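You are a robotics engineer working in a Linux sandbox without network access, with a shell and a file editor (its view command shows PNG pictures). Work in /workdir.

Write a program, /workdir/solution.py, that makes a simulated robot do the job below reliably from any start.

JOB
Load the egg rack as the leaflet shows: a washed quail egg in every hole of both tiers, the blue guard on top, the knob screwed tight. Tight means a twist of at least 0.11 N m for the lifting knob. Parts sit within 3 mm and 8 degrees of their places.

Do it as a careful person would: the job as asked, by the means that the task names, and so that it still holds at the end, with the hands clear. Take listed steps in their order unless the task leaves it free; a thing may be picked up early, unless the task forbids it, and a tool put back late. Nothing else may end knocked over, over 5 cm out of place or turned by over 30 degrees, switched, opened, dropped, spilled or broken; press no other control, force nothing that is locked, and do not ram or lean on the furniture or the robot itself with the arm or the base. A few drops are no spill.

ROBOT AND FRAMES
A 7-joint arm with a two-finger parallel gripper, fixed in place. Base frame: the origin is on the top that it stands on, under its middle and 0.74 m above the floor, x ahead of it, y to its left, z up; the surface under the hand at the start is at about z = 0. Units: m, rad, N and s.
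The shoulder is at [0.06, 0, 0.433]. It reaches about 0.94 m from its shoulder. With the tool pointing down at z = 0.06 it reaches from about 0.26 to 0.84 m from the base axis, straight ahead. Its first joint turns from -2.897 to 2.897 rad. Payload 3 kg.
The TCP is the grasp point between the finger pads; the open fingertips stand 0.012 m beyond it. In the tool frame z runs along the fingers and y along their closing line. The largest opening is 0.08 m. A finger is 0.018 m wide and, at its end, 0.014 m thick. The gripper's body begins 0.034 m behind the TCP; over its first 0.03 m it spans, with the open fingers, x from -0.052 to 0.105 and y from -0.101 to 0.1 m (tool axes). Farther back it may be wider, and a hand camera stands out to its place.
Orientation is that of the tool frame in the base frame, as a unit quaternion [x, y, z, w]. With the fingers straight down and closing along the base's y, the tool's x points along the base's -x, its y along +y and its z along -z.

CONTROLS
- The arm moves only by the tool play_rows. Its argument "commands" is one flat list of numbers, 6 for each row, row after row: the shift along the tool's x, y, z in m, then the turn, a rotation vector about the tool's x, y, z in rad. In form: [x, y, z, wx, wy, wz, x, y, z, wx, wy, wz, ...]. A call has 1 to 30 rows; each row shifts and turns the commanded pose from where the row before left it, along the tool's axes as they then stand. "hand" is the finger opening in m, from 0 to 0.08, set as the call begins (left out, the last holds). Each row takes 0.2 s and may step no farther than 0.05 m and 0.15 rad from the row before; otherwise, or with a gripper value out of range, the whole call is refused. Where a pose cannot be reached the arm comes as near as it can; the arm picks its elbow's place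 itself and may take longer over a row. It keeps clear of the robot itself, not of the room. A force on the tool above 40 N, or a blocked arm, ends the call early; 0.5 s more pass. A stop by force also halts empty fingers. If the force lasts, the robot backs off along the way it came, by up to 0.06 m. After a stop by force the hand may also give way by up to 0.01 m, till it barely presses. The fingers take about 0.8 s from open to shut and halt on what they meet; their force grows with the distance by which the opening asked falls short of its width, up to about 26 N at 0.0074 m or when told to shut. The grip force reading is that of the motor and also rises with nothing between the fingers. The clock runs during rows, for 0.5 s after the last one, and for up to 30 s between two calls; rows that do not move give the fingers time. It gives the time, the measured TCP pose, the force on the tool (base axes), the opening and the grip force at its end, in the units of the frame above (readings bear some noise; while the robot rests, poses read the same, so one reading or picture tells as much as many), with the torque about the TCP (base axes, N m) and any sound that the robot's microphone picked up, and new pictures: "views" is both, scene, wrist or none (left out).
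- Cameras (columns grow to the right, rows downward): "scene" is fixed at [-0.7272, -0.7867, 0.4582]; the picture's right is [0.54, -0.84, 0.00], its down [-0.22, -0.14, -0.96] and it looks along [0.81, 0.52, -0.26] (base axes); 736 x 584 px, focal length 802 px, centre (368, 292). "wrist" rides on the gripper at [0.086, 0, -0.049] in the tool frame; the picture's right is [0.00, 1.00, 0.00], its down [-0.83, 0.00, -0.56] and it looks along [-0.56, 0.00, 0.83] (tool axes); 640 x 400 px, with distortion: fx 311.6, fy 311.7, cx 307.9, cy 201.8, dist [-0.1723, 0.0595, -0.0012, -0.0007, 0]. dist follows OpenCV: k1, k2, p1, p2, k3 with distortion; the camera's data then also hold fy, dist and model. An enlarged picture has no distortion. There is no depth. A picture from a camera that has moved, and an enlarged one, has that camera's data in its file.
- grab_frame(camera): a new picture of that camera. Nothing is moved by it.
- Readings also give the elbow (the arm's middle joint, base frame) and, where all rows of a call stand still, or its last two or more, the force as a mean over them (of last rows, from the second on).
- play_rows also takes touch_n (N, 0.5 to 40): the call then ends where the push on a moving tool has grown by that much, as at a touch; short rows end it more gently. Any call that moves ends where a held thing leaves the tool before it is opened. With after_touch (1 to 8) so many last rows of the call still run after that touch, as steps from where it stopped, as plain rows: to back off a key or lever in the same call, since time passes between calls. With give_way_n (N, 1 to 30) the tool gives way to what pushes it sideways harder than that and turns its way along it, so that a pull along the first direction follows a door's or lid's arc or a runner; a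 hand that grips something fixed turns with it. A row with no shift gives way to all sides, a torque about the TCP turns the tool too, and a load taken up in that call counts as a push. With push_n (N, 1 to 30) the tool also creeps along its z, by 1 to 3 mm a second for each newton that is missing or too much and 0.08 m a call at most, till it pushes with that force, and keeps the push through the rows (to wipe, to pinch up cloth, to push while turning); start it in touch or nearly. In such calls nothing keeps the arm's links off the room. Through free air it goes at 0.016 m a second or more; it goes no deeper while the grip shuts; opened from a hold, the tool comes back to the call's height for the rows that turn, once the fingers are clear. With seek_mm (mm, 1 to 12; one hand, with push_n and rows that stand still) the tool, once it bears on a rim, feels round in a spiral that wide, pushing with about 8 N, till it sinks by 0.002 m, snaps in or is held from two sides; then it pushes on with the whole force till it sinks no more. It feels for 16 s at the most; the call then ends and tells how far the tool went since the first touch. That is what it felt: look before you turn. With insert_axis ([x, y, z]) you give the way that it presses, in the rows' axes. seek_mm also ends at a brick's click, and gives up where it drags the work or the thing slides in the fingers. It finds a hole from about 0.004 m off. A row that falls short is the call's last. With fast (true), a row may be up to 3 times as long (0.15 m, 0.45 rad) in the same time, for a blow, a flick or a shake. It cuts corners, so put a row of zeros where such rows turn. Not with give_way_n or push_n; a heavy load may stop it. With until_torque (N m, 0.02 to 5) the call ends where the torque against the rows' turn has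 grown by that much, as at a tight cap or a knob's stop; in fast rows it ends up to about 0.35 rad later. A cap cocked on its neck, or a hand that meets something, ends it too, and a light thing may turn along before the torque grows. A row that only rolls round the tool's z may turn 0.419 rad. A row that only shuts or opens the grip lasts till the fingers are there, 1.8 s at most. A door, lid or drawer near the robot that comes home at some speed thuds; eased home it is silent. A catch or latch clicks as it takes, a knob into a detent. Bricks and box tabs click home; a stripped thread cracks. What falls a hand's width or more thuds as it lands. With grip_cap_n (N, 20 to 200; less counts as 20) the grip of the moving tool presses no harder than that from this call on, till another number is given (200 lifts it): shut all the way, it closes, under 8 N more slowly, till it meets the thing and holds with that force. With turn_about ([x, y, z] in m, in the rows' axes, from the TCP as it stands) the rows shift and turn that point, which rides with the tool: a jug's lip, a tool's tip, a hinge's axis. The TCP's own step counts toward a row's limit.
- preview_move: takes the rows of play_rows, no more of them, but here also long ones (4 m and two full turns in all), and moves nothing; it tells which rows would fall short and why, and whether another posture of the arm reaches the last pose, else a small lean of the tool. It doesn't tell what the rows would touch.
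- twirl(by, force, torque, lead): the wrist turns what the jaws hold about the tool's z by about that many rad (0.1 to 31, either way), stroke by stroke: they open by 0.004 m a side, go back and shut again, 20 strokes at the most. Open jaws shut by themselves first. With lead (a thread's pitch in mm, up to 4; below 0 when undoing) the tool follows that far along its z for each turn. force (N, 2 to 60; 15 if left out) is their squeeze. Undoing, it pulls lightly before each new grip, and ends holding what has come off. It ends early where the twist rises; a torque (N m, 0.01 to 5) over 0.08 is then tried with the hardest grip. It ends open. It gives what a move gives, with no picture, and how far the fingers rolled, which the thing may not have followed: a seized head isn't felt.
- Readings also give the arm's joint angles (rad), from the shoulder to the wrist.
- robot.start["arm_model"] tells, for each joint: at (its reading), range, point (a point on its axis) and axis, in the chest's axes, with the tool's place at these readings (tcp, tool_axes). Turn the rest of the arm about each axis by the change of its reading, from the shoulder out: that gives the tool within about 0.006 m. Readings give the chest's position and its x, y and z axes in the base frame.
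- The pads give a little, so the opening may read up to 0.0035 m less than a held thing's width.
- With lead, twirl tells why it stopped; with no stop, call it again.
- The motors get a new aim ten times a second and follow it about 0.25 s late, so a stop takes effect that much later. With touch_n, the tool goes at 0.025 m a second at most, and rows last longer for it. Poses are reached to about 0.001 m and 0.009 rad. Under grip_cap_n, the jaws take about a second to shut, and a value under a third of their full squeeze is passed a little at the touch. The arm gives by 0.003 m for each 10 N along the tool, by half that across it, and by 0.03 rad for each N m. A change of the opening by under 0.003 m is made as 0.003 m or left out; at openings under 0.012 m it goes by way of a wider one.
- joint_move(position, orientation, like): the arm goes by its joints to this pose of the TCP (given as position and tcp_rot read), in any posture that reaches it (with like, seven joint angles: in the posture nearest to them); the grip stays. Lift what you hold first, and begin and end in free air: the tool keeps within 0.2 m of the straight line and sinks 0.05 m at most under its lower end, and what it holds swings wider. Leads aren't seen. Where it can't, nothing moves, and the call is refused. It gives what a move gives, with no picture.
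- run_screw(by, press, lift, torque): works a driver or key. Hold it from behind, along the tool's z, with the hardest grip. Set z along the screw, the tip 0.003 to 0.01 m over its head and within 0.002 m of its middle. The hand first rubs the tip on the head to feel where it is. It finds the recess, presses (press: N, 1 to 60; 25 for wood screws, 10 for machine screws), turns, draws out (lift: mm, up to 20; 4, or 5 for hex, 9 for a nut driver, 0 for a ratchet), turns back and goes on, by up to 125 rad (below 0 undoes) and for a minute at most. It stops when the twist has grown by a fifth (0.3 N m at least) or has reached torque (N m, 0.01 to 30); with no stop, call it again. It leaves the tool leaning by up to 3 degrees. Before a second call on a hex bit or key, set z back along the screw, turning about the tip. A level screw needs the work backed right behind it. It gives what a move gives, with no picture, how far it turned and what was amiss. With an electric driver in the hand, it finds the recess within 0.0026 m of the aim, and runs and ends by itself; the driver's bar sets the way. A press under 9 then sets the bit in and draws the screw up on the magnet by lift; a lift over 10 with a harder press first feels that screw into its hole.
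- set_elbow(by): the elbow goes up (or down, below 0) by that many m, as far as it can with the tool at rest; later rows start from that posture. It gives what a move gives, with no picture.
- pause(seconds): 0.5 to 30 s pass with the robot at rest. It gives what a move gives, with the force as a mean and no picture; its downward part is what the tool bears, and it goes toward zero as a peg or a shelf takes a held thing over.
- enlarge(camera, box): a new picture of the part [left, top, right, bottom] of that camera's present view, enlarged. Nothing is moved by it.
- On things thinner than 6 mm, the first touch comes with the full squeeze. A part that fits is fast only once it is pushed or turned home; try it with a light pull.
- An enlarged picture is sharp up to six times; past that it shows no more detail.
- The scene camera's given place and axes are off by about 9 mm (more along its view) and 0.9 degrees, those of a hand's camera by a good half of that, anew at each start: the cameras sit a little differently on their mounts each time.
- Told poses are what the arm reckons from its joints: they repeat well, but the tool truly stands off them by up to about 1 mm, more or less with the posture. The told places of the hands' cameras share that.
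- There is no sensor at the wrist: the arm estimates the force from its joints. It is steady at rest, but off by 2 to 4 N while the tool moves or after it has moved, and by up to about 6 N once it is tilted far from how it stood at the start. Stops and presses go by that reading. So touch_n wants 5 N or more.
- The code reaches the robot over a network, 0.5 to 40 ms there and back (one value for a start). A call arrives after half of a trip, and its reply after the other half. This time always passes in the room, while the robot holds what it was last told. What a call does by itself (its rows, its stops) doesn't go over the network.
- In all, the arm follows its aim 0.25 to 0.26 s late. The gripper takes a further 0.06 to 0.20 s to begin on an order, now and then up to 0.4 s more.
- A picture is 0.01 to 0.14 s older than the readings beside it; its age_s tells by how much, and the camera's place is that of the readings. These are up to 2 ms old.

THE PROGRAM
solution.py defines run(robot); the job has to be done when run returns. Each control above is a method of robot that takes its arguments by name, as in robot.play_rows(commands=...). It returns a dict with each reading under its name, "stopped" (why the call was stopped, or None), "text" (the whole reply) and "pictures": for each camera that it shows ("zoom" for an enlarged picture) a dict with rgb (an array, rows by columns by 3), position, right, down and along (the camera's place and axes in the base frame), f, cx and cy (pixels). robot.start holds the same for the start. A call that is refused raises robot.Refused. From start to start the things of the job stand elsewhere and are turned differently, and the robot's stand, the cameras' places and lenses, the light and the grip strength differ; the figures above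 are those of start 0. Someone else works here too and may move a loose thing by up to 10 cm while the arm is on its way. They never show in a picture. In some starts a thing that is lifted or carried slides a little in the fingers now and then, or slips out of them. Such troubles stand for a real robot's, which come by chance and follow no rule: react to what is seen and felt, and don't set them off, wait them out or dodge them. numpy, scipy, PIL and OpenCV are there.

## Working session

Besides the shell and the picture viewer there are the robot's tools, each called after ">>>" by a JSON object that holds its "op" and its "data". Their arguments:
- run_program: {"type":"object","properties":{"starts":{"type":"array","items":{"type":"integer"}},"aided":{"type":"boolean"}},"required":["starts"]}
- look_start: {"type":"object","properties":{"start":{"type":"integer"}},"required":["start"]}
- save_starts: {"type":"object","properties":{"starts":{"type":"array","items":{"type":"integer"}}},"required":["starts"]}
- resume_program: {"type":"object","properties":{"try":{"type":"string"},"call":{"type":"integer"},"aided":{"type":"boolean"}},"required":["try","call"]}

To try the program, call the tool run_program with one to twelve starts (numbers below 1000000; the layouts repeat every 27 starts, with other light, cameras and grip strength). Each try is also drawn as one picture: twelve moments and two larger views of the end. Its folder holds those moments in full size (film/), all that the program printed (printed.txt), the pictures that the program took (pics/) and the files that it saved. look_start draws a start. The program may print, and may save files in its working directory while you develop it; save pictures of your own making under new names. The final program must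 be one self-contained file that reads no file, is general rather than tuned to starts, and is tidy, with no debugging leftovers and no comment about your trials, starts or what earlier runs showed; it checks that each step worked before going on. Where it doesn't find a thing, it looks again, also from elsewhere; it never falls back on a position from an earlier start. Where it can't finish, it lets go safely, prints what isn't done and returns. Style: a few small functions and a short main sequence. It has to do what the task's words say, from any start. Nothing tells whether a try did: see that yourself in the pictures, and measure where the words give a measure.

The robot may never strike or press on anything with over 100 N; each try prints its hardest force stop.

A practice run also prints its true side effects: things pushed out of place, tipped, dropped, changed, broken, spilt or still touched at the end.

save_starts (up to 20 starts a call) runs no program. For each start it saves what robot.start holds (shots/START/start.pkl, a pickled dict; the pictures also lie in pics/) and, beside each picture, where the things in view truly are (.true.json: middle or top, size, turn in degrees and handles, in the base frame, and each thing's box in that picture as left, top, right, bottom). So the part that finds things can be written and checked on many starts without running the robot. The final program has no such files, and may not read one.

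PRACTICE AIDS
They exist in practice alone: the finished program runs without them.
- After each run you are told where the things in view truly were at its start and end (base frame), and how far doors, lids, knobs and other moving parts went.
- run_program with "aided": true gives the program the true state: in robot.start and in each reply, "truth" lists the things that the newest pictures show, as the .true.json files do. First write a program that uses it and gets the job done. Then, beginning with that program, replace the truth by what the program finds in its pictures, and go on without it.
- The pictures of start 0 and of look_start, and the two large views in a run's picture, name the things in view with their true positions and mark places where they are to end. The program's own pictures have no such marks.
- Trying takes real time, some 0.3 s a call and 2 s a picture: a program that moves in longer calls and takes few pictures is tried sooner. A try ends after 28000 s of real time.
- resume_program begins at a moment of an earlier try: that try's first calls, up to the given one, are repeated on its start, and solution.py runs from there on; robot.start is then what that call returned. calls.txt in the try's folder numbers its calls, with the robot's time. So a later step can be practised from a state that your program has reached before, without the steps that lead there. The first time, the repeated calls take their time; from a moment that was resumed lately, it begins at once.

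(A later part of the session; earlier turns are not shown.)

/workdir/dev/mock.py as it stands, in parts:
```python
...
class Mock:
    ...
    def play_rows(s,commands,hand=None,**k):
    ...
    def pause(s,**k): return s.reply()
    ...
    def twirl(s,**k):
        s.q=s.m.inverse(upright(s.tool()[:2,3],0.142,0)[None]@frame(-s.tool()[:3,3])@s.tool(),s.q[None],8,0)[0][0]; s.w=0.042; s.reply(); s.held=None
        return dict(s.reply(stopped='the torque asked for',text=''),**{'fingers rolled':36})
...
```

>>> {"op": "resume_program", "data": {"try": "088_start372", "call": 784, "aided": true}}

```text
start 372: the program ran to its end; ended at 925 s after 2 calls; force stops 0; side effects: none; picture: runs/100_start372/film.png
truly, at the start (base frame, m): egg rack foot middle [0.327, 0.331, 0.067], turned 162.0 degrees; egg tier middle [0.256, 0.127, 0.027], turned -90.0 degrees; washed quail egg middle [0.214, 0.642, 0.03], turned -91.0 degrees; washed quail egg middle [0.213, 0.59, 0.03], turned -1.0 degrees; washed quail egg middle [0.212, 0.538, 0.03], turned 89.0 degrees; washed quail egg middle [0.211, 0.486, 0.03], turned 179.0 degrees; washed quail egg middle [0.266, 0.641, 0.03], turned -91.0 degrees; washed quail egg middle [0.265, 0.589, 0.03], turned -1.0 degrees; egg tier middle [0.256, -0.033, 0.027], turned -90.0 degrees; washed quail egg middle [0.264, 0.537, 0.03], turned 89.0 degrees; washed quail egg middle [0.263, 0.485, 0.03], turned 179.0 degrees; washed quail egg middle [0.318, 0.64, 0.03], turned -91.0 degrees; washed quail egg middle [0.317, 0.588, 0.03], turned -1.0 degrees; washed quail egg middle [0.316, 0.536, 0.03], turned 89.0 degrees; washed quail egg middle [0.315, 0.484, 0.03], turned 179.0 degrees; orange spacer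 middle [0.413, -0.012, 0.018], turned 109.0 degrees
truly, at the end (base frame, m): egg rack foot middle [0.327, 0.331, 0.067], turned 162.0 degrees; egg tier middle [0.327, 0.331, 0.041], turned -78.0 degrees; washed quail egg middle [0.292, 0.3, 0.085], turned -90.0 degrees; washed quail egg middle [0.361, 0.362, 0.036], turned -11.0 degrees; washed quail egg middle [0.336, 0.286, 0.084], turned 157.0 degrees; washed quail egg middle [0.317, 0.376, 0.036], turned 19.0 degrees; egg tier middle [0.326, 0.331, 0.09], turned -18.0 degrees; washed quail egg middle [0.283, 0.345, 0.036], turned -101.0 degrees; washed quail egg middle [0.37, 0.317, 0.085], turned -131.0 degrees; washed quail egg middle [0.317, 0.376, 0.085], turned 90.0 degrees; washed quail egg middle [0.283, 0.345, 0.085], turned -120.0 degrees; washed quail egg middle [0.361, 0.362, 0.085], turned 79.0 degrees; blue egg guard middle [0.391, 0.128, 0.018], turned -90.0 degrees; lifting knob middle [0.364, -0.038, 0.025], turned 69.0 degrees; egg rack leaflet middle [0.595, 0.277, 0.133], turned -87.0 degrees; green egg board middle [0.268, 0.561, 0.016], turned -91.0 degrees
(0, 0) [0.283, 0.345, 0.036] 1 -101.0
(0, 1) [0.292, 0.301, 0.036] 4 -140.0
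(0, 2) [0.336, 0.286, 0.035] 1 6.0
(0, 3) [0.37, 0.317, 0.036] 3 -12.0
(0, 4) [0.361, 0.362, 0.036] 1 -11.0
(0, 5) [0.317, 0.376, 0.036] 2 19.0
(1, 0) [0.283, 0.345, 0.085] 2 -120.0
(1, 1) [0.292, 0.3, 0.085] 3 -90.0
(1, 2) [0.336, 0.286, 0.084] 0 157.0
(1, 3) [0.37, 0.317, 0.085] 1 -131.0
(1, 4) [0.361, 0.362, 0.085] 1 79.0
(1, 5) [0.317, 0.376, 0.085] 2 90.0
```

>>> {"op": "resume_program", "data": {"try": "088_start372", "call": 833, "aided": true}}

```text
start 372: the program ran to its end; ended at 983 s after 2 calls; force stops 0; side effects: none; picture: runs/101_start372/film.png
truly, at the start (base frame, m): egg rack foot middle [0.327, 0.331, 0.067], turned 162.0 degrees; egg tier middle [0.256, 0.127, 0.027], turned -90.0 degrees; washed quail egg middle [0.214, 0.642, 0.03], turned -91.0 degrees; washed quail egg middle [0.213, 0.59, 0.03], turned -1.0 degrees; washed quail egg middle [0.212, 0.538, 0.03], turned 89.0 degrees; washed quail egg middle [0.211, 0.486, 0.03], turned 179.0 degrees; washed quail egg middle [0.266, 0.641, 0.03], turned -91.0 degrees; washed quail egg middle [0.265, 0.589, 0.03], turned -1.0 degrees; egg tier middle [0.256, -0.033, 0.027], turned -90.0 degrees; washed quail egg middle [0.264, 0.537, 0.03], turned 89.0 degrees; washed quail egg middle [0.263, 0.485, 0.03], turned 179.0 degrees; washed quail egg middle [0.318, 0.64, 0.03], turned -91.0 degrees; washed quail egg middle [0.317, 0.588, 0.03], turned -1.0 degrees; washed quail egg middle [0.316, 0.536, 0.03], turned 89.0 degrees; washed quail egg middle [0.315, 0.484, 0.03], turned 179.0 degrees; orange spacer middle [0.413, -0.012, 0.018], turned 109.0 degrees
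truly, at the end (base frame, m): egg rack foot middle [0.327, 0.331, 0.067], turned 162.0 degrees; egg tier middle [0.327, 0.331, 0.041], turned -78.0 degrees; washed quail egg middle [0.292, 0.3, 0.085], turned -90.0 degrees; washed quail egg middle [0.361, 0.362, 0.036], turned -11.0 degrees; washed quail egg middle [0.336, 0.286, 0.084], turned 157.0 degrees; washed quail egg middle [0.317, 0.376, 0.036], turned 19.0 degrees; egg tier middle [0.327, 0.331, 0.09], turned -18.0 degrees; washed quail egg middle [0.283, 0.346, 0.036], turned -101.0 degrees; washed quail egg middle [0.37, 0.317, 0.085], turned -131.0 degrees; washed quail egg middle [0.317, 0.376, 0.085], turned 90.0 degrees; washed quail egg middle [0.283, 0.345, 0.085], turned -120.0 degrees; washed quail egg middle [0.361, 0.362, 0.085], turned 79.0 degrees; blue egg guard middle [0.326, 0.331, 0.114], turned -79.0 degrees; lifting knob middle [0.327, 0.331, 0.143], turned 129.0 degrees; egg rack leaflet middle [0.595, 0.277, 0.133], turned -87.0 degrees; green egg board middle [0.268, 0.561, 0.016], turned -91.0 degrees
(0, 0) [0.283, 0.346, 0.036] 2 -101.0
(0, 4) [0.361, 0.362, 0.036] 2 -11.0
(0, 5) [0.317, 0.376, 0.036] 2 19.0
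(1, 0) [0.283, 0.345, 0.085] 2 -120.0
(1, 1) [0.292, 0.3, 0.085] 3 -90.0
(1, 2) [0.336, 0.286, 0.084] 1 157.0
(1, 3) [0.37, 0.317, 0.085] 1 -131.0
(1, 4) [0.361, 0.362, 0.085] 1 79.0
(1, 5) [0.317, 0.376, 0.085] 2 90.0
```

```bash
cd /workdir && cat src/d_arm.py | sed -n 1,150p
```

```text
# ---------------------------------------------------------------- the arm

SHOULDER = np.array([0.06, 0.0])
STAND = np.array([(-0.21, -0.135), (0.147, 0.205)])          # corners of the plate that carries the arm
PAD = np.array([0.0, 0.0, 0.003])                            # the middle of the pads, in the tool frame
HAND_BOXES = np.array([((-0.021, -0.103, -0.060), (0.021, 0.103, -0.034)),      # body
                       ((-0.030, -0.103, -0.107), (0.030, 0.103, -0.060)),
                       ((-0.053, -0.018, -0.085), (-0.020, 0.018, -0.046)),     # box on its back
                       ((0.078, -0.014, -0.084), (0.113, 0.014, -0.049)),       # camera
                       ((0.020, -0.006, -0.100), (0.050, 0.006, -0.080)),       # its bracket
                       ((0.050, -0.006, -0.092), (0.080, 0.006, -0.068)),
                       ((-0.045, -0.045, -0.107), (0.045, 0.045, -0.098)),      # flange
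                       ((-0.060, -0.103, -0.150), (0.050, 0.103, -0.107)),
                       ((-0.048, -0.048, -0.260), (0.048, 0.048, -0.150))])
STAND_BULK = np.vstack([balls(polygon(np.array([(-0.2, -0.125, 0.085), (0.137, -0.125, 0.085),
                                                (0.137, 0.195, 0.085), (-0.2, 0.195, 0.085)]), 24)[:, 0], 0.02),
                        column(0.04, 0.12, 0.9, (-0.16, 0.167))])
TRUNK_BULK = np.vstack([column(0.072, 0.13, 0.3, SHOULDER), column(0.095, 0.36, 0.44, SHOULDER)])
POSTURES = [(0, 0), (1, 0), (-1, 0), (0.4, 1.9), (-0.4, -1.9)]      # first guesses for the 3rd and 5th joint
SWIVELLED = [(1.2, -1.3), (-1.2, 1.3), (1.9, 1.5), (-1.9, -1.5)]    # with the elbow far to one side
TRAVEL_HEIGHT, SAFE_HEIGHT = 0.195, 0.33
CHANCE = np.random.default_rng(0)


def attitude(yaw, lean):
    """The tool's turn. Its camera looks toward `yaw`, and the hand's top leans that way by `lean`."""
    return frame(turn=yaw * UP) @ frame(turn=(0, lean + np.pi, 0))


def from_stand(points):
    """The shortest way from the arm's plate to each point, as seen from above."""
    return points[..., :2] - np.clip(points[..., :2], *STAND)


def told_pose(reply):
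    return frame(reply["position"], Rotation.from_quat(reply["tcp_rot"]).as_rotvec())


def box_gaps(tools, boxes, bulk):
    """For each tool pose, the least gap between the hand's boxes and the balls."""
    local = np.einsum("nbi,nij->nbj", bulk[:, :3] - tools[:, None, :3, 3], tools[:, :3, :3]).astype(np.float32)
    gaps = [np.linalg.norm(local - np.clip(local, low, high), axis=2) for low, high in boxes.astype(np.float32)]
    return np.min(np.min(gaps, 0) - bulk[:, 3], 1, initial=1.0)


def ball_gaps(centres, radii, bulk):
    """For each set of balls, (n, m, 3), the least gap to the other balls."""
    gaps = cdist(centres.reshape(-1, 3), bulk[:, :3]) - bulk[:, 3]
    return np.min(gaps.min(1, initial=1.0).reshape(len(centres), -1) - radii, 1)


def joint_rates(tools, pivots, axes):
    """How each joint shifts and turns the tool."""
    return np.dstack([np.cross(axes, tools[:, None, :3, 3] - pivots), 0.3 * axes])


class Arm:
    """The robot's moves, and the model of its joints."""

    def __init__(self, robot):
        self.robot = robot
        model, chest = robot.start["arm_model"], np.array(robot.start["chest position"])
        self.home, self.home_pose = np.array(model["at"]), told_pose(robot.start)
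        self.low, self.high = np.array(model["range"]).T
        self.pivots = model["point"] + chest
        self.axes = model["axis"] / np.linalg.norm(model["axis"], axis=1)[:, None]
        self.offsets = np.zeros(7)          # how far the joints truly stand off their readings
        self.note(robot.start)

    def note(self, reply):
        self.joints, self.opening = np.array(reply["joint angles"]), reply["grip_width"]
        self.pose = self.strays(self.joints[None], self.offsets)[0] @ told_pose(reply)
        self.force = np.array(reply["wrist_force"]) #DBG
        return reply

    def strays(self, joints, offsets):
        """For rows of joint angles: how these offsets displace the tool."""
        return self.forward(joints + offsets)[0] @ inv(self.forward(joints)[0])

    def forward(self, joints):
        """For rows of joint angles: the tool's poses, and each joint's pivot and axis."""
        links, pivots, axes = np.tile(np.eye(4), (len(joints), 1, 1)), [], []
        for angles, pivot, axis in zip((joints - self.home).T[..., None, None], self.pivots, self.axes):
            pivots.append(links[:, :3, :3] @ pivot + links[:, :3, 3])
            axes.append(links[:, :3, :3] @ axis)
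            cross = np.cross(np.eye(3), axis)
            links[:, :3, :3] = links[:, :3, :3] @ (np.eye(3) + np.sin(angles) * cross
                                                   + (1 - np.cos(angles)) * (cross @ cross))
            links[:, :3, 3] = pivots[-1] - links[:, :3, :3] @ pivot
        return links @ self.home_pose, np.stack(pivots, 1), np.stack(axes, 1)

    def inverse(self, goals, joints, rounds, ease=1.0):
        """Joint angles for the goals, from the given ones on and away from their stops; and which arrive."""
        for left in range(rounds, 0, -1):
            tools, pivots, axes = self.forward(joints)
            turn = Rotation.from_matrix(goals[:, :3, :3] @ tools[:, :3, :3].transpose(0, 2, 1))
            error = np.c_[goals[:, :3, 3] - tools[:, :3, 3], 0.3 * turn.as_rotvec()][..., None]
            rates = joint_rates(tools, pivots, axes)
            push = (0.6 * (np.exp((self.low - joints) / 0.12) - np.exp((joints - self.high) / 0.12))
                    - joints * [0, 0, 0.08, 0, 0, 0, 0])[..., None] * ease * (left > 4)
            back = rates.transpose(0, 2, 1)
            step = (push + rates @ np.linalg.solve(back @ rates + 1e-4 * np.eye(6), error - back @ push))[..., 0]
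            joints = np.clip(joints + step / np.maximum(1, abs(step).max(1) / 0.4)[:, None], self.low, self.high)
        return joints, np.linalg.norm(error[..., 0], axis=1) < 0.0005

    def links(self, joints):
        """Balls along the wrist and the forearm: their centres for each posture, and their radii."""
        _, pivots, axes = self.forward(joints)
        elbow, wrist, side = pivots[:, 3], pivots[:, 5], axes[:, 5]
        up = -axes[:, 4]
        centres = [pivots[:, 6] - 0.1 * axes[:, 6], wrist, wrist + 0.075 * side, wrist + 0.1 * up + 0.07 * side,
                   wrist + 0.2 * up + 0.03 * side, wrist + 0.32 * up, elbow]
        return np.stack(centres, 1), np.array([0.06, 0.06, 0.055, 0.045, 0.06, 0.07, 0.1])

    def shoulder_gaps(self, joints):
        """How much nearer the wrist and the hand may come to the shoulder's housing."""
        tools, pivots, axes = self.forward(joints)
        housing = pivots[:, 1, None] + axes[:, 1, None] * [[-0.065], [0], [0.065]]
        centres, radii = self.links(joints)
        wrist = np.linalg.norm(centres[:, :3, None] - housing[:, None], axis=3).min(2) - radii[:3] - 0.1
        local = np.einsum("nbi,nij->nbj", housing - tools[:, None, :3, 3], tools[:, :3, :3])[:, :, None]
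        hand = np.linalg.norm(local - np.clip(local, HAND_BOXES[:, 0], HAND_BOXES[:, 1]), axis=3) - 0.075
        return np.minimum(wrist.min(1), hand.min((1, 2)))

    def rows(self, pose, goals, step):
        rows = []
        for goal in goals:
            change = inv(pose) @ goal
            turn = Rotation.from_matrix(change[:3, :3]).as_rotvec()
            count = int(max(np.linalg.norm(change[:3, 3]) / step, np.linalg.norm(turn) / 0.12)) + 1
            rows += [np.r_[Rotation.from_rotvec(-turn * k / count).apply(change[:3, 3]), turn] / count
                     for k in range(count)]
            pose = goal
        return np.array(rows)

    def reaches(self, goals):
        commands = self.rows(self.pose, goals, 0.03)[:30].ravel().tolist()
        return "would fall short" not in self.robot.preview_move(commands=commands)["text"]

    def move(self, *goals, step=0.03, aim=None, **options):
        """Go through the goals on straight lines. Tells why the move was stopped, if it was.

        `aim` is the pose commanded last, for a tool that something has held off it.
        """
        rows = self.rows(self.pose if aim is None else aim, goals, step)
        for first in range(0, len(rows), 30):
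            reply = self.note(self.robot.play_rows(commands=rows[first:first + 30].ravel().tolist(), **options))
            if reply["stopped"]:
                return reply["stopped"]
```

```bash
cd /workdir && cat > solution.py <<'EOF'
import numpy as np
def run(robot):
    T = robot.grab_frame(camera='scene')['truth'] + robot.grab_frame(camera='wrist')['truth']
    foot = next(t for t in T if t['name'] == 'egg rack foot'); c = np.array(foot['centre'])
    eggs = {(int(t['centre'][2] > 0.06), int(round(np.degrees(np.arctan2(*(t['centre'] - c)[1::-1])) - foot['yaw']) / 60 + 12.5) % 6): t for t in T if 'quail' in t['name']}
    print({k: eggs[k]['tilt'] for k in sorted(eggs)})
EOF
```

```text
(no output)
```

>>> {"op": "resume_program", "data": {"try": "088_start372", "call": 858, "aided": true}}

```text
start 372: the program ran to its end; ended at 1042 s after 2 calls; force stops 0; side effects: none; picture: runs/102_start372/film.png
truly, at the start (base frame, m): egg rack foot middle [0.327, 0.331, 0.067], turned 162.0 degrees; egg tier middle [0.256, 0.127, 0.027], turned -90.0 degrees; washed quail egg middle [0.214, 0.642, 0.03], turned -91.0 degrees; washed quail egg middle [0.213, 0.59, 0.03], turned -1.0 degrees; washed quail egg middle [0.212, 0.538, 0.03], turned 89.0 degrees; washed quail egg middle [0.211, 0.486, 0.03], turned 179.0 degrees; washed quail egg middle [0.266, 0.641, 0.03], turned -91.0 degrees; washed quail egg middle [0.265, 0.589, 0.03], turned -1.0 degrees; egg tier middle [0.256, -0.033, 0.027], turned -90.0 degrees; washed quail egg middle [0.264, 0.537, 0.03], turned 89.0 degrees; washed quail egg middle [0.263, 0.485, 0.03], turned 179.0 degrees; washed quail egg middle [0.318, 0.64, 0.03], turned -91.0 degrees; washed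 quail egg middle [0.317, 0.588, 0.03], turned -1.0 degrees; washed quail egg middle [0.316, 0.536, 0.03], turned 89.0 degrees; washed quail egg middle [0.315, 0.484, 0.03], turned 179.0 degrees; orange spacer middle [0.413, -0.012, 0.018], turned 109.0 degrees
truly, at the end (base frame, m): egg rack foot middle [0.327, 0.332, 0.067], turned 162.0 degrees; egg tier middle [0.327, 0.331, 0.041], turned -78.0 degrees; washed quail egg middle [0.292, 0.301, 0.085], turned -89.0 degrees; washed quail egg middle [0.361, 0.362, 0.036], turned -11.0 degrees; washed quail egg middle [0.336, 0.286, 0.084], turned 157.0 degrees; washed quail egg middle [0.317, 0.376, 0.036], turned 18.0 degrees; egg tier middle [0.327, 0.331, 0.09], turned -18.0 degrees; washed quail egg middle [0.283, 0.346, 0.036], turned -101.0 degrees; washed quail egg middle [0.37, 0.317, 0.085], turned -130.0 degrees; washed quail egg middle [0.317, 0.376, 0.085], turned 90.0 degrees; washed quail egg middle [0.283, 0.345, 0.085], turned -120.0 degrees; washed quail egg middle [0.361, 0.362, 0.085], turned 78.0 degrees; blue egg guard middle [0.326, 0.331, 0.114], turned -79.0 degrees; lifting knob middle [0.327, 0.332, 0.141], turned -56.0 degrees; egg rack leaflet middle [0.595, 0.277, 0.133], turned -87.0 degrees; green egg board middle [0.268, 0.561, 0.016], turned -91.0 degrees
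{(0, 0): 2, (0, 4): 2, (0, 5): 2, (1, 0): 2, (1, 1): 5, (1, 2): 1, (1, 3): 1, (1, 4): 1, (1, 5): 2}
```

>>> {"op": "resume_program", "data": {"try": "088_start372", "call": 883, "aided": true}}

```text
start 372: the program ran to its end; ended at 1102 s after 2 calls; force stops 0; side effects: none; picture: runs/103_start372/film.png
truly, at the start (base frame, m): egg rack foot middle [0.327, 0.331, 0.067], turned 162.0 degrees; egg tier middle [0.256, 0.127, 0.027], turned -90.0 degrees; washed quail egg middle [0.214, 0.642, 0.03], turned -91.0 degrees; washed quail egg middle [0.213, 0.59, 0.03], turned -1.0 degrees; washed quail egg middle [0.212, 0.538, 0.03], turned 89.0 degrees; washed quail egg middle [0.211, 0.486, 0.03], turned 179.0 degrees; washed quail egg middle [0.266, 0.641, 0.03], turned -91.0 degrees; washed quail egg middle [0.265, 0.589, 0.03], turned -1.0 degrees; egg tier middle [0.256, -0.033, 0.027], turned -90.0 degrees; washed quail egg middle [0.264, 0.537, 0.03], turned 89.0 degrees; washed quail egg middle [0.263, 0.485, 0.03], turned 179.0 degrees; washed quail egg middle [0.318, 0.64, 0.03], turned -91.0 degrees; washed quail egg middle [0.317, 0.588, 0.03], turned -1.0 degrees; washed quail egg middle [0.316, 0.536, 0.03], turned 89.0 degrees; washed quail egg middle [0.315, 0.484, 0.03], turned 179.0 degrees; orange spacer middle [0.413, -0.012, 0.018], turned 109.0 degrees
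truly, at the end (base frame, m): egg rack foot middle [0.327, 0.332, 0.067], turned 162.0 degrees; egg tier middle [0.327, 0.331, 0.041], turned -78.0 degrees; washed quail egg middle [0.293, 0.301, 0.085], turned -89.0 degrees; washed quail egg middle [0.361, 0.362, 0.036], turned -10.0 degrees; washed quail egg middle [0.336, 0.286, 0.084], turned 156.0 degrees; washed quail egg middle [0.317, 0.376, 0.036], turned 18.0 degrees; egg tier middle [0.327, 0.331, 0.09], turned -18.0 degrees; washed quail egg middle [0.283, 0.346, 0.036], turned -100.0 degrees; washed quail egg middle [0.37, 0.317, 0.085], turned -130.0 degrees; washed quail egg middle [0.317, 0.376, 0.085], turned 90.0 degrees; washed quail egg middle [0.283, 0.345, 0.085], turned -120.0 degrees; washed quail egg middle [0.361, 0.362, 0.085], turned 77.0 degrees; blue egg guard middle [0.326, 0.332, 0.114], turned -79.0 degrees; lifting knob middle [0.327, 0.332, 0.14], turned 119.0 degrees; egg rack leaflet middle [0.595, 0.277, 0.133], turned -87.0 degrees; green egg board middle [0.268, 0.561, 0.016], turned -91.0 degrees
{(0, 0): 3, (0, 4): 3, (0, 5): 1, (1, 0): 2, (1, 1): 6, (1, 2): 1, (1, 3): 2, (1, 4): 1, (1, 5): 3}
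```

>>> {"op": "resume_program", "data": {"try": "088_start372", "call": 908, "aided": true}}

```text
start 372: the program ran to its end; ended at 1162 s after 2 calls; force stops 0; side effects: none; picture: runs/104_start372/film.png
truly, at the start (base frame, m): egg rack foot middle [0.327, 0.331, 0.067], turned 162.0 degrees; egg tier middle [0.256, 0.127, 0.027], turned -90.0 degrees; washed quail egg middle [0.214, 0.642, 0.03], turned -91.0 degrees; washed quail egg middle [0.213, 0.59, 0.03], turned -1.0 degrees; washed quail egg middle [0.212, 0.538, 0.03], turned 89.0 degrees; washed quail egg middle [0.211, 0.486, 0.03], turned 179.0 degrees; washed quail egg middle [0.266, 0.641, 0.03], turned -91.0 degrees; washed quail egg middle [0.265, 0.589, 0.03], turned -1.0 degrees; egg tier middle [0.256, -0.033, 0.027], turned -90.0 degrees; washed quail egg middle [0.264, 0.537, 0.03], turned 89.0 degrees; washed quail egg middle [0.263, 0.485, 0.03], turned 179.0 degrees; washed quail egg middle [0.318, 0.64, 0.03], turned -91.0 degrees; washed quail egg middle [0.317, 0.588, 0.03], turned -1.0 degrees; washed quail egg middle [0.316, 0.536, 0.03], turned 89.0 degrees; washed quail egg middle [0.315, 0.484, 0.03], turned 179.0 degrees; orange spacer middle [0.413, -0.012, 0.018], turned 109.0 degrees
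truly, at the end (base frame, m): egg rack foot middle [0.327, 0.332, 0.067], turned 162.0 degrees; egg tier middle [0.327, 0.331, 0.041], turned -78.0 degrees; washed quail egg middle [0.293, 0.301, 0.085], turned -88.0 degrees; washed quail egg middle [0.361, 0.362, 0.036], turned -10.0 degrees; washed quail egg middle [0.336, 0.286, 0.084], turned 156.0 degrees; washed quail egg middle [0.317, 0.377, 0.036], turned 16.0 degrees; egg tier middle [0.327, 0.331, 0.09], turned -18.0 degrees; washed quail egg middle [0.283, 0.346, 0.036], turned -99.0 degrees; washed quail egg middle [0.37, 0.317, 0.085], turned -129.0 degrees; washed quail egg middle [0.317, 0.376, 0.085], turned 91.0 degrees; washed quail egg middle [0.283, 0.346, 0.085], turned -120.0 degrees; washed quail egg middle [0.361, 0.362, 0.085], turned 76.0 degrees; blue egg guard middle [0.327, 0.332, 0.114], turned -79.0 degrees; lifting knob middle [0.327, 0.332, 0.138], turned -67.0 degrees; egg rack leaflet middle [0.595, 0.277, 0.133], turned -87.0 degrees; green egg board middle [0.268, 0.561, 0.016], turned -91.0 degrees
{(0, 0): 3, (0, 4): 3, (0, 5): 1, (1, 0): 2, (1, 1): 6, (1, 2): 1, (1, 3): 2, (1, 4): 1, (1, 5): 3}
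```

>>> {"op": "resume_program", "data": {"try": "088_start372", "call": 933, "aided": true}}

```text
start 372: the program ran to its end; ended at 1222 s after 2 calls; force stops 0; side effects: none; picture: runs/105_start372/film.png
truly, at the start (base frame, m): egg rack foot middle [0.327, 0.331, 0.067], turned 162.0 degrees; egg tier middle [0.256, 0.127, 0.027], turned -90.0 degrees; washed quail egg middle [0.214, 0.642, 0.03], turned -91.0 degrees; washed quail egg middle [0.213, 0.59, 0.03], turned -1.0 degrees; washed quail egg middle [0.212, 0.538, 0.03], turned 89.0 degrees; washed quail egg middle [0.211, 0.486, 0.03], turned 179.0 degrees; washed quail egg middle [0.266, 0.641, 0.03], turned -91.0 degrees; washed quail egg middle [0.265, 0.589, 0.03], turned -1.0 degrees; egg tier middle [0.256, -0.033, 0.027], turned -90.0 degrees; washed quail egg middle [0.264, 0.537, 0.03], turned 89.0 degrees; washed quail egg middle [0.263, 0.485, 0.03], turned 179.0 degrees; washed quail egg middle [0.318, 0.64, 0.03], turned -91.0 degrees; washed quail egg middle [0.317, 0.588, 0.03], turned -1.0 degrees; washed quail egg middle [0.316, 0.536, 0.03], turned 89.0 degrees; washed quail egg middle [0.315, 0.484, 0.03], turned 179.0 degrees; orange spacer middle [0.413, -0.012, 0.018], turned 109.0 degrees
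truly, at the end (base frame, m): egg rack foot middle [0.327, 0.332, 0.067], turned 161.0 degrees; egg tier middle [0.327, 0.332, 0.041], turned -79.0 degrees; washed quail egg middle [0.292, 0.302, 0.085], turned -89.0 degrees; washed quail egg middle [0.362, 0.362, 0.036], turned -10.0 degrees; washed quail egg middle [0.335, 0.286, 0.084], turned 155.0 degrees; washed quail egg middle [0.318, 0.377, 0.036], turned 13.0 degrees; egg tier middle [0.327, 0.332, 0.089], turned -19.0 degrees; washed quail egg middle [0.283, 0.347, 0.036], turned -100.0 degrees; washed quail egg middle [0.37, 0.316, 0.085], turned -129.0 degrees; washed quail egg middle [0.318, 0.377, 0.085], turned 90.0 degrees; washed quail egg middle [0.283, 0.347, 0.084], turned -121.0 degrees; washed quail egg middle [0.362, 0.362, 0.085], turned 72.0 degrees; blue egg guard middle [0.327, 0.332, 0.114], turned -80.0 degrees; lifting knob middle [0.327, 0.332, 0.137], turned 125.0 degrees; egg rack leaflet middle [0.595, 0.277, 0.133], turned -87.0 degrees; green egg board middle [0.268, 0.561, 0.016], turned -91.0 degrees
{(0, 0): 3, (0, 4): 3, (0, 5): 1, (1, 0): 3, (1, 1): 9, (1, 2): 1, (1, 3): 3, (1, 4): 0, (1, 5): 4}
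```

```bash
cd /workdir && sed -n 150,175p src/d_arm.py && cat > dev/exp_base.py <<'EOF'
import numpy as np
def state(robot, tag):
    T = robot.grab_frame(camera='scene')['truth'] + robot.grab_frame(camera='wrist')['truth']
    foot = next(t for t in T if t['name'] == 'egg rack foot'); c = np.array(foot['centre'])
    eggs = {(int(t['centre'][2] > 0.06), int(round(np.degrees(np.arctan2(*(t['centre'] - c)[1::-1])) - foot['yaw']) / 60 + 12.5) % 6): t for t in T if 'quail' in t['name']}
    knob = [t for t in T if 'knob' in t['name']][0]
    print(tag, foot['centre'][:2], foot['yaw'], 'knob', knob['centre'][2], ' '.join('%d%d:%d/%d' % (*k, eggs[k]['tilt'], eggs[k]['yaw']) for k in sorted(eggs)))
def rows(robot, *steps, **k):
    return robot.play_rows(commands=np.array(steps, float).ravel().tolist(), **k)
Z = [0] * 6
def grip(robot, w, **k): return rows(robot, Z, hand=w, **k)
def dz(d): return [0, 0, d, 0, 0, 0]
def roll(a, d=0.0, step=0.12):
    n = int(abs(a) / step) + 1
    return [[0, 0, d / n, 0, 0, a / n]] * n
EOF
cat dev/exp_base.py - > solution.py <<'EOF'
def run(robot):
    print(robot.start['joint angles'], robot.start['grip_width'])
    state(robot, 'start')
    for _ in range(8): robot.pause(seconds=30)
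    state(robot, 'paused')
    for k in range(2):
        for _ in range(20):
            grip(robot, 0.0, grip_cap_n=20); r = grip(robot, 0.046)
        state(robot, 'grips')
EOF
```

```text
    def grip(self, opening, **options):
        self.note(self.robot.play_rows(commands=[0.0] * 6, hand=opening, **options))

    def rest(self):
        self.note(self.robot.pause(seconds=0.5))

    def rise(self):
        return self.move(shifted(self.pose, max(0.0, SAFE_HEIGHT - self.pose[2, 3]) * UP), step=0.015)

    def swing(self, joints, halvings=3):
        """Go to a posture on a straight line of the joints. Tells why the move was stopped, if it was."""
        if abs(joints - self.joints)[:6].max() < 1.3 or not halvings:
            goal = self.forward(joints[None])[0][0]
            try:
                return self.note(self.robot.joint_move(
                    position=goal[:3, 3].tolist(), orientation=Rotation.from_matrix(goal[:3, :3]).as_quat().tolist(),
                    like=joints.tolist()))["stopped"]
            except self.robot.Refused:
                if not halvings:
                    return self.move(goal)
        return self.swing((self.joints + joints) / 2, halvings - 1) or self.swing(joints, halvings - 1)


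class Planner:
    """Rates ways of the tool by how clear they keep of the things, the room and the joints' stops."""
```

>>> {"op": "resume_program", "data": {"try": "088_start372", "call": 835, "aided": true}}

```text
start 372: the program ran to its end; ended at 1325 s after 96 calls; force stops 0; side effects: none; picture: runs/106_start372/film.png
truly, at the start (base frame, m): egg rack foot middle [0.327, 0.331, 0.067], turned 162.0 degrees; egg tier middle [0.256, 0.127, 0.027], turned -90.0 degrees; washed quail egg middle [0.214, 0.642, 0.03], turned -91.0 degrees; washed quail egg middle [0.213, 0.59, 0.03], turned -1.0 degrees; washed quail egg middle [0.212, 0.538, 0.03], turned 89.0 degrees; washed quail egg middle [0.211, 0.486, 0.03], turned 179.0 degrees; washed quail egg middle [0.266, 0.641, 0.03], turned -91.0 degrees; washed quail egg middle [0.265, 0.589, 0.03], turned -1.0 degrees; egg tier middle [0.256, -0.033, 0.027], turned -90.0 degrees; washed quail egg middle [0.264, 0.537, 0.03], turned 89.0 degrees; washed quail egg middle [0.263, 0.485, 0.03], turned 179.0 degrees; washed quail egg middle [0.318, 0.64, 0.03], turned -91.0 degrees; washed quail egg middle [0.317, 0.588, 0.03], turned -1.0 degrees; washed quail egg middle [0.316, 0.536, 0.03], turned 89.0 degrees; washed quail egg middle [0.315, 0.484, 0.03], turned 179.0 degrees; orange spacer middle [0.413, -0.012, 0.018], turned 109.0 degrees
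truly, at the end (base frame, m): egg rack foot middle [0.327, 0.331, 0.067], turned 162.0 degrees; egg tier middle [0.327, 0.331, 0.041], turned -78.0 degrees; washed quail egg middle [0.293, 0.3, 0.085], turned -89.0 degrees; washed quail egg middle [0.361, 0.362, 0.036], turned -11.0 degrees; washed quail egg middle [0.336, 0.286, 0.084], turned 156.0 degrees; washed quail egg middle [0.317, 0.376, 0.036], turned 18.0 degrees; egg tier middle [0.327, 0.331, 0.09], turned -18.0 degrees; washed quail egg middle [0.283, 0.346, 0.036], turned -100.0 degrees; washed quail egg middle [0.317, 0.376, 0.085], turned 90.0 degrees; washed quail egg middle [0.283, 0.345, 0.085], turned -120.0 degrees; washed quail egg middle [0.361, 0.362, 0.085], turned 78.0 degrees; blue egg guard middle [0.326, 0.331, 0.114], turned -79.0 degrees; lifting knob middle [0.327, 0.332, 0.143], turned 128.0 degrees; green egg board middle [0.268, 0.561, 0.016], turned -91.0 degrees; egg rack leaflet middle [0.595, 0.277, 0.133], turned -87.0 degrees; tier board middle [0.321, 0.048, 0.016], turned -90.0 degrees
[0.855, 0.295, 0.033, 2.618, -0.031, 0.23, 0.218] 0.046
start [0.327, 0.331] 162.0 knob 0.143 00:2/-101 04:2/-11 05:2/19 10:2/-120 11:3/-90 12:1/157 13:1/-131 14:1/79 15:2/90
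paused [0.327, 0.331] 162.0 knob 0.143 00:2/-101 04:2/-11 05:2/19 10:2/-120 11:3/-90 12:1/157 14:1/79 15:2/90
grips [0.327, 0.331] 162.0 knob 0.143 00:2/-101 04:2/-11 05:2/18 10:2/-120 11:4/-89 12:1/157 14:1/78 15:2/90
grips [0.327, 0.331] 162.0 knob 0.143 00:2/-100 04:3/-11 05:1/18 10:2/-120 11:5/-89 12:1/156 14:1/78 15:3/90
```

```bash
cd /workdir && cat dev/exp_base.py - > solution.py <<'EOF'
def run(robot):
    for k in range(2):
        for _ in range(20):
            grip(robot, 0.0, grip_cap_n=20); rows(robot, dz(0.003), Z); r = grip(robot, 0.046); rows(robot, dz(-0.003))
        state(robot, 'grip+press')
EOF
```

```text
(no output)
```

>>> {"op": "resume_program", "data": {"try": "088_start372", "call": 835, "aided": true}}

```text
start 372: the program ran to its end; ended at 1164 s after 164 calls; force stops 0; side effects: none; picture: runs/107_start372/film.png
truly, at the start (base frame, m): egg rack foot middle [0.327, 0.331, 0.067], turned 162.0 degrees; egg tier middle [0.256, 0.127, 0.027], turned -90.0 degrees; washed quail egg middle [0.214, 0.642, 0.03], turned -91.0 degrees; washed quail egg middle [0.213, 0.59, 0.03], turned -1.0 degrees; washed quail egg middle [0.212, 0.538, 0.03], turned 89.0 degrees; washed quail egg middle [0.211, 0.486, 0.03], turned 179.0 degrees; washed quail egg middle [0.266, 0.641, 0.03], turned -91.0 degrees; washed quail egg middle [0.265, 0.589, 0.03], turned -1.0 degrees; egg tier middle [0.256, -0.033, 0.027], turned -90.0 degrees; washed quail egg middle [0.264, 0.537, 0.03], turned 89.0 degrees; washed quail egg middle [0.263, 0.485, 0.03], turned 179.0 degrees; washed quail egg middle [0.318, 0.64, 0.03], turned -91.0 degrees; washed quail egg middle [0.317, 0.588, 0.03], turned -1.0 degrees; washed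 quail egg middle [0.316, 0.536, 0.03], turned 89.0 degrees; washed quail egg middle [0.315, 0.484, 0.03], turned 179.0 degrees; orange spacer middle [0.413, -0.012, 0.018], turned 109.0 degrees
truly, at the end (base frame, m): egg rack foot middle [0.327, 0.332, 0.067], turned 162.0 degrees; egg tier middle [0.327, 0.331, 0.041], turned -78.0 degrees; washed quail egg middle [0.293, 0.301, 0.085], turned -88.0 degrees; washed quail egg middle [0.361, 0.362, 0.036], turned -10.0 degrees; washed quail egg middle [0.336, 0.286, 0.084], turned 156.0 degrees; washed quail egg middle [0.317, 0.376, 0.036], turned 16.0 degrees; egg tier middle [0.327, 0.331, 0.09], turned -18.0 degrees; washed quail egg middle [0.283, 0.346, 0.036], turned -99.0 degrees; washed quail egg middle [0.317, 0.376, 0.085], turned 91.0 degrees; washed quail egg middle [0.283, 0.345, 0.085], turned -120.0 degrees; washed quail egg middle [0.361, 0.362, 0.085], turned 75.0 degrees; blue egg guard middle [0.326, 0.331, 0.114], turned -79.0 degrees; lifting knob middle [0.327, 0.332, 0.143], turned 129.0 degrees; green egg board middle [0.268, 0.561, 0.016], turned -91.0 degrees; egg rack leaflet middle [0.595, 0.277, 0.133], turned -87.0 degrees; tier board middle [0.321, 0.048, 0.016], turned -90.0 degrees
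grip+press [0.327, 0.331] 162.0 knob 0.143 00:3/-100 04:3/-11 05:1/18 10:2/-120 11:6/-89 12:1/156 13:2/-130 14:1/78 15:3/90
grip+press [0.327, 0.332] 162.0 knob 0.143 00:3/-99 04:3/-10 05:1/16 10:2/-120 11:7/-88 12:1/156 14:1/75 15:4/91
```

```bash
cd /workdir && cat dev/exp_base.py - > solution.py <<'EOF'
def run(robot):
    # one grip, to and fro
    grip(robot, 0.0, grip_cap_n=20); rows(robot, dz(0.003), Z)
    for k in range(2):
        for _ in range(5):
            r = rows(robot, *roll(1.9, 0.00026)); print(np.round(r['wrist_force'], 1), end=''); r = rows(robot, *roll(-1.9, -0.00026))
        state(robot, '\nto and fro x5')
EOF
```

```text
(no output)
```

>>> {"op": "resume_program", "data": {"try": "088_start372", "call": 835, "aided": true}}

```text
start 372: the program ran to its end; ended at 1064 s after 26 calls; force stops 0; side effects: er knob is still touched; picture: runs/108_start372/film.png
truly, at the start (base frame, m): egg rack foot middle [0.327, 0.331, 0.067], turned 162.0 degrees; egg tier middle [0.256, 0.127, 0.027], turned -90.0 degrees; washed quail egg middle [0.214, 0.642, 0.03], turned -91.0 degrees; washed quail egg middle [0.213, 0.59, 0.03], turned -1.0 degrees; washed quail egg middle [0.212, 0.538, 0.03], turned 89.0 degrees; washed quail egg middle [0.211, 0.486, 0.03], turned 179.0 degrees; washed quail egg middle [0.266, 0.641, 0.03], turned -91.0 degrees; washed quail egg middle [0.265, 0.589, 0.03], turned -1.0 degrees; egg tier middle [0.256, -0.033, 0.027], turned -90.0 degrees; washed quail egg middle [0.264, 0.537, 0.03], turned 89.0 degrees; washed quail egg middle [0.263, 0.485, 0.03], turned 179.0 degrees; washed quail egg middle [0.318, 0.64, 0.03], turned -91.0 degrees; washed quail egg middle [0.317, 0.588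, 0.03], turned -1.0 degrees; washed quail egg middle [0.316, 0.536, 0.03], turned 89.0 degrees; washed quail egg middle [0.315, 0.484, 0.03], turned 179.0 degrees; orange spacer middle [0.413, -0.012, 0.018], turned 109.0 degrees
truly, at the end (base frame, m): egg rack foot middle [0.327, 0.332, 0.067], turned 162.0 degrees; egg tier middle [0.327, 0.331, 0.041], turned -78.0 degrees; washed quail egg middle [0.293, 0.301, 0.085], turned -89.0 degrees; washed quail egg middle [0.361, 0.362, 0.036], turned -10.0 degrees; washed quail egg middle [0.336, 0.286, 0.084], turned 156.0 degrees; washed quail egg middle [0.317, 0.377, 0.036], turned 17.0 degrees; egg tier middle [0.327, 0.331, 0.09], turned -18.0 degrees; washed quail egg middle [0.283, 0.346, 0.036], turned -100.0 degrees; washed quail egg middle [0.317, 0.376, 0.085], turned 91.0 degrees; washed quail egg middle [0.283, 0.345, 0.085], turned -120.0 degrees; washed quail egg middle [0.361, 0.362, 0.085], turned 76.0 degrees; blue egg guard middle [0.326, 0.332, 0.114], turned -79.0 degrees; lifting knob middle [0.327, 0.332, 0.143], turned 128.0 degrees; green egg board middle [0.268, 0.561, 0.016], turned -91.0 degrees; egg rack leaflet middle [0.595, 0.277, 0.133], turned -87.0 degrees; tier board middle [0.321, 0.048, 0.016], turned -90.0 degrees
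[-1.  -1.6  7.1][ 2.1 -1.9  4.2][ 0.7 -2.4  5.7][ 0.1 -1.7  5.7][ 1.8 -2.   5.3]
to and fro x5 [0.327, 0.332] 162.0 knob 0.143 00:2/-100 04:3/-11 05:1/18 10:2/-120 11:5/-89 12:1/156 13:1/-130 14:1/78 15:3/90
[ 1.5 -1.8  5.8][ 1.1 -2.6  3.6][ 1.3 -0.8  4.8][ 2.6 -1.7  4.5][ 1.2 -2.2  5.5]
to and fro x5 [0.327, 0.332] 162.0 knob 0.143 00:3/-100 04:3/-10 05:1/17 10:2/-120 11:6/-89 12:1/156 14:1/76 15:3/91
```

```bash
cd /workdir && cat dev/exp_base.py - > solution.py <<'EOF'
def run(robot):
    state(robot, 'now')
    for k in range(2):
        grip(robot, 0.0, grip_cap_n=20); state(robot, ' gripped')
        r = rows(robot, dz(0.003), *roll(1.905, 0.00026)); print(np.round(r['wrist_force'], 1), np.round(r['ft_torque'], 3)); state(robot, ' turned')
        grip(robot, 0.046); state(robot, ' opened')
        rows(robot, *roll(-1.905, -0.00326))
EOF
```

```text
(no output)
```

>>> {"op": "resume_program", "data": {"try": "088_start372", "call": 922, "aided": true}}

```text
start 372: the program ran to its end; ended at 1219 s after 22 calls; force stops 0; side effects: none; picture: runs/109_start372/film.png
truly, at the start (base frame, m): egg rack foot middle [0.327, 0.331, 0.067], turned 162.0 degrees; egg tier middle [0.256, 0.127, 0.027], turned -90.0 degrees; washed quail egg middle [0.214, 0.642, 0.03], turned -91.0 degrees; washed quail egg middle [0.213, 0.59, 0.03], turned -1.0 degrees; washed quail egg middle [0.212, 0.538, 0.03], turned 89.0 degrees; washed quail egg middle [0.211, 0.486, 0.03], turned 179.0 degrees; washed quail egg middle [0.266, 0.641, 0.03], turned -91.0 degrees; washed quail egg middle [0.265, 0.589, 0.03], turned -1.0 degrees; egg tier middle [0.256, -0.033, 0.027], turned -90.0 degrees; washed quail egg middle [0.264, 0.537, 0.03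], turned 89.0 degrees; washed quail egg middle [0.263, 0.485, 0.03], turned 179.0 degrees; washed quail egg middle [0.318, 0.64, 0.03], turned -91.0 degrees; washed quail egg middle [0.317, 0.588, 0.03], turned -1.0 degrees; washed quail egg middle [0.316, 0.536, 0.03], turned 89.0 degrees; washed quail egg middle [0.315, 0.484, 0.03], turned 179.0 degrees; orange spacer middle [0.413, -0.012, 0.018], turned 109.0 degrees
truly, at the end (base frame, m): egg rack foot middle [0.327, 0.332, 0.067], turned 162.0 degrees; egg tier middle [0.327, 0.332, 0.041], turned -79.0 degrees; washed quail egg middle [0.292, 0.301, 0.085], turned -88.0 degrees; washed quail egg middle [0.361, 0.362, 0.036], turned -10.0 degrees; washed quail egg middle [0.335, 0.286, 0.084], turned 155.0 degrees; washed quail egg middle [0.318, 0.377, 0.036], turned 15.0 degrees; egg tier middle [0.327, 0.331, 0.089], turned -19.0 degrees; washed quail egg middle [0.283, 0.346, 0.036], turned -99.0 degrees; washed quail egg middle [0.318, 0.377, 0.085], turned 91.0 degrees; washed quail egg middle [0.283, 0.346, 0.084], turned -120.0 degrees; washed quail egg middle [0.361, 0.362, 0.085], turned 74.0 degrees; blue egg guard middle [0.326, 0.332, 0.114], turned -79.0 degrees; lifting knob middle [0.327, 0.332, 0.137], turned 125.0 degrees; egg rack leaflet middle [0.595, 0.277, 0.133], turned -87.0 degrees; green egg board middle [0.268, 0.561, 0.016], turned -91.0 degrees; tier board middle [0.321, 0.048, 0.016], turned -90.0 degrees
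now [0.327, 0.332] 162.0 knob 0.137 00:3/-99 04:3/-10 05:1/16 10:2/-120 11:7/-88 12:1/156 13:3/-129 14:1/75 15:4/91
 gripped [0.327, 0.332] 162.0 knob 0.137 00:3/-99 04:3/-10 05:1/16 10:2/-120 11:7/-88 12:1/156 14:1/75 15:4/91
[0.6 0.1 3.8] [-0.13  0.38  0.24]
 turned [0.327, 0.332] 162.0 knob 0.137 00:3/-99 04:3/-10 05:2/15 10:2/-120 11:7/-88 12:1/156 14:1/75 15:4/91
 opened [0.327, 0.332] 162.0 knob 0.137 00:3/-99 04:3/-10 05:2/15 10:2/-120 11:7/-88 14:1/75 15:4/91
 gripped [0.327, 0.332] 162.0 knob 0.137 00:3/-99 04:3/-10 05:2/15 10:2/-120 11:7/-88 12:1/156 14:1/75 15:4/91
[ 1.2 -3.1  5.2] [0.05 0.15 0.57]
 turned [0.327, 0.332] 162.0 knob 0.137 00:3/-99 04:3/-10 05:2/15 10:2/-120 11:9/-88 12:1/155 14:1/74 15:4/91
 opened [0.327, 0.332] 162.0 knob 0.137 00:3/-99 04:3/-10 05:2/15 10:2/-120 11:9/-88 14:1/74 15:4/91
```

```bash
cd /workdir && cat dev/exp_base.py - > solution.py <<'EOF'
def run(robot):
    # long, quick strokes
    rows(robot, *roll(-2.0, 0, 0.4))
    for k in range(8):
        grip(robot, 0.0, grip_cap_n=20)
        r = rows(robot, dz(0.003), *roll(4.05, 0, 0.41))
        grip(robot, 0.046)
        rows(robot, dz(-0.003), *roll(-4.05, 0, 0.41))
        if k in (3, 7): state(robot, 'long quick')
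EOF
```

```text
(no output)
```

>>> {"op": "resume_program", "data": {"try": "088_start372", "call": 835, "aided": true}}

```text
start 372: the program ran to its end; ended at 1055 s after 37 calls; force stops 0; side effects: none; picture: runs/110_start372/film.png
truly, at the start (base frame, m): egg rack foot middle [0.327, 0.331, 0.067], turned 162.0 degrees; egg tier middle [0.256, 0.127, 0.027], turned -90.0 degrees; washed quail egg middle [0.214, 0.642, 0.03], turned -91.0 degrees; washed quail egg middle [0.213, 0.59, 0.03], turned -1.0 degrees; washed quail egg middle [0.212, 0.538, 0.03], turned 89.0 degrees; washed quail egg middle [0.211, 0.486, 0.03], turned 179.0 degrees; washed quail egg middle [0.266, 0.641, 0.03], turned -91.0 degrees; washed quail egg middle [0.265, 0.589, 0.03], turned -1.0 degrees; egg tier middle [0.256, -0.033, 0.027], turned -90.0 degrees; washed quail egg middle [0.264, 0.537, 0.03], turned 89.0 degrees; washed quail egg middle [0.263, 0.485, 0.03], turned 179.0 degrees; washed quail egg middle [0.318, 0.64, 0.03], turned -91.0 degrees; washed quail egg middle [0.317, 0.588, 0.03], turned -1.0 degrees; washed quail egg middle [0.316, 0.536, 0.03], turned 89.0 degrees; washed quail egg middle [0.315, 0.484, 0.03], turned 179.0 degrees; orange spacer middle [0.413, -0.012, 0.018], turned 109.0 degrees
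truly, at the end (base frame, m): egg rack foot middle [0.327, 0.332, 0.067], turned 162.0 degrees; egg tier middle [0.327, 0.331, 0.041], turned -78.0 degrees; washed quail egg middle [0.361, 0.362, 0.036], turned -11.0 degrees; washed quail egg middle [0.336, 0.286, 0.084], turned 157.0 degrees; washed quail egg middle [0.317, 0.376, 0.036], turned 18.0 degrees; egg tier middle [0.327, 0.331, 0.09], turned -18.0 degrees; washed quail egg middle [0.283, 0.346, 0.036], turned -100.0 degrees; washed quail egg middle [0.37, 0.317, 0.085], turned -130.0 degrees; washed quail egg middle [0.317, 0.376, 0.085], turned 90.0 degrees; washed quail egg middle [0.283, 0.345, 0.085], turned -120.0 degrees; washed quail egg middle [0.361, 0.362, 0.085], turned 78.0 degrees; blue egg guard middle [0.326, 0.331, 0.114], turned -79.0 degrees; lifting knob middle [0.327, 0.332, 0.138], turned 73.0 degrees; green egg board middle [0.268, 0.561, 0.016], turned -91.0 degrees; egg rack leaflet middle [0.595, 0.277, 0.133], turned -87.0 degrees; tier board middle [0.321, 0.048, 0.016], turned -90.0 degrees
long quick [0.327, 0.331] 162.0 knob 0.14 00:2/-101 04:2/-11 05:2/18 10:2/-120 11:4/-90 12:1/157 13:1/-130 14:1/78 15:2/90
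long quick [0.327, 0.332] 162.0 knob 0.138 00:2/-100 04:2/-11 05:1/18 10:2/-120 12:1/157 13:1/-130 14:1/78 15:2/90
```

```bash
cd /workdir && cat dev/exp_base.py - > solution.py <<'EOF'
def run(robot):
    for k in range(2):
        r = robot.twirl(by=16.2, force=6, lead=0.87); print([l for l in r['text'].split('\n') if 'roll' in l or 'stop' in l], r['time'])
        state(robot, 'twirl')
EOF
```

```text
(no output)
```

>>> {"op": "resume_program", "data": {"try": "088_start372", "call": 835, "aided": true}}

```text
start 372: the program ran to its end; ended at 1115 s after 6 calls; force stops 0; side effects: none; picture: runs/111_start372/film.png
truly, at the start (base frame, m): egg rack foot middle [0.327, 0.331, 0.067], turned 162.0 degrees; egg tier middle [0.256, 0.127, 0.027], turned -90.0 degrees; washed quail egg middle [0.214, 0.642, 0.03], turned -91.0 degrees; washed quail egg middle [0.213, 0.59, 0.03], turned -1.0 degrees; washed quail egg middle [0.212, 0.538, 0.03], turned 89.0 degrees; washed quail egg middle [0.211, 0.486, 0.03], turned 179.0 degrees; washed quail egg middle [0.266, 0.641, 0.03], turned -91.0 degrees; washed quail egg middle [0.265, 0.589, 0.03], turned -1.0 degrees; egg tier middle [0.256, -0.033, 0.027], turned -90.0 degrees; washed quail egg middle [0.264, 0.537, 0.03], turned 89.0 degrees; washed quail egg middle [0.263, 0.485, 0.03], turned 179.0 degrees; washed quail egg middle [0.318, 0.64, 0.03], turned -91.0 degrees; washed quail egg middle [0.317, 0.588, 0.03], turned -1.0 degrees; washed quail egg middle [0.316, 0.536, 0.03], turned 89.0 degrees; washed quail egg middle [0.315, 0.484, 0.03], turned 179.0 degrees; orange spacer middle [0.413, -0.012, 0.018], turned 109.0 degrees
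truly, at the end (base frame, m): egg rack foot middle [0.327, 0.331, 0.067], turned 162.0 degrees; egg tier middle [0.327, 0.331, 0.041], turned -78.0 degrees; washed quail egg middle [0.293, 0.3, 0.085], turned -89.0 degrees; washed quail egg middle [0.361, 0.362, 0.036], turned -10.0 degrees; washed quail egg middle [0.317, 0.376, 0.036], turned 17.0 degrees; egg tier middle [0.326, 0.331, 0.09], turned -18.0 degrees; washed quail egg middle [0.283, 0.346, 0.036], turned -100.0 degrees; washed quail egg middle [0.317, 0.376, 0.085], turned 90.0 degrees; washed quail egg middle [0.283, 0.345, 0.085], turned -120.0 degrees; washed quail egg middle [0.361, 0.362, 0.085], turned 77.0 degrees; blue egg guard middle [0.326, 0.331, 0.114], turned -79.0 degrees; lifting knob middle [0.327, 0.331, 0.138], turned 71.0 degrees; green egg board middle [0.268, 0.561, 0.016], turned -91.0 degrees; egg rack leaflet middle [0.595, 0.277, 0.133], turned -87.0 degrees; tier board middle [0.321, 0.048, 0.016], turned -90.0 degrees
['fingers rolled: 16.197'] 1050.6
twirl [0.327, 0.331] 162.0 knob 0.14 00:2/-100 04:2/-11 05:2/18 10:2/-120 11:5/-89 12:1/157 13:1/-130 14:1/78 15:2/90
['fingers rolled: 16.197'] 1114.6
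twirl [0.327, 0.331] 162.0 knob 0.138 00:3/-100 04:3/-10 05:1/17 10:2/-120 11:6/-89 12:1/156 14:1/77 15:3/90
```

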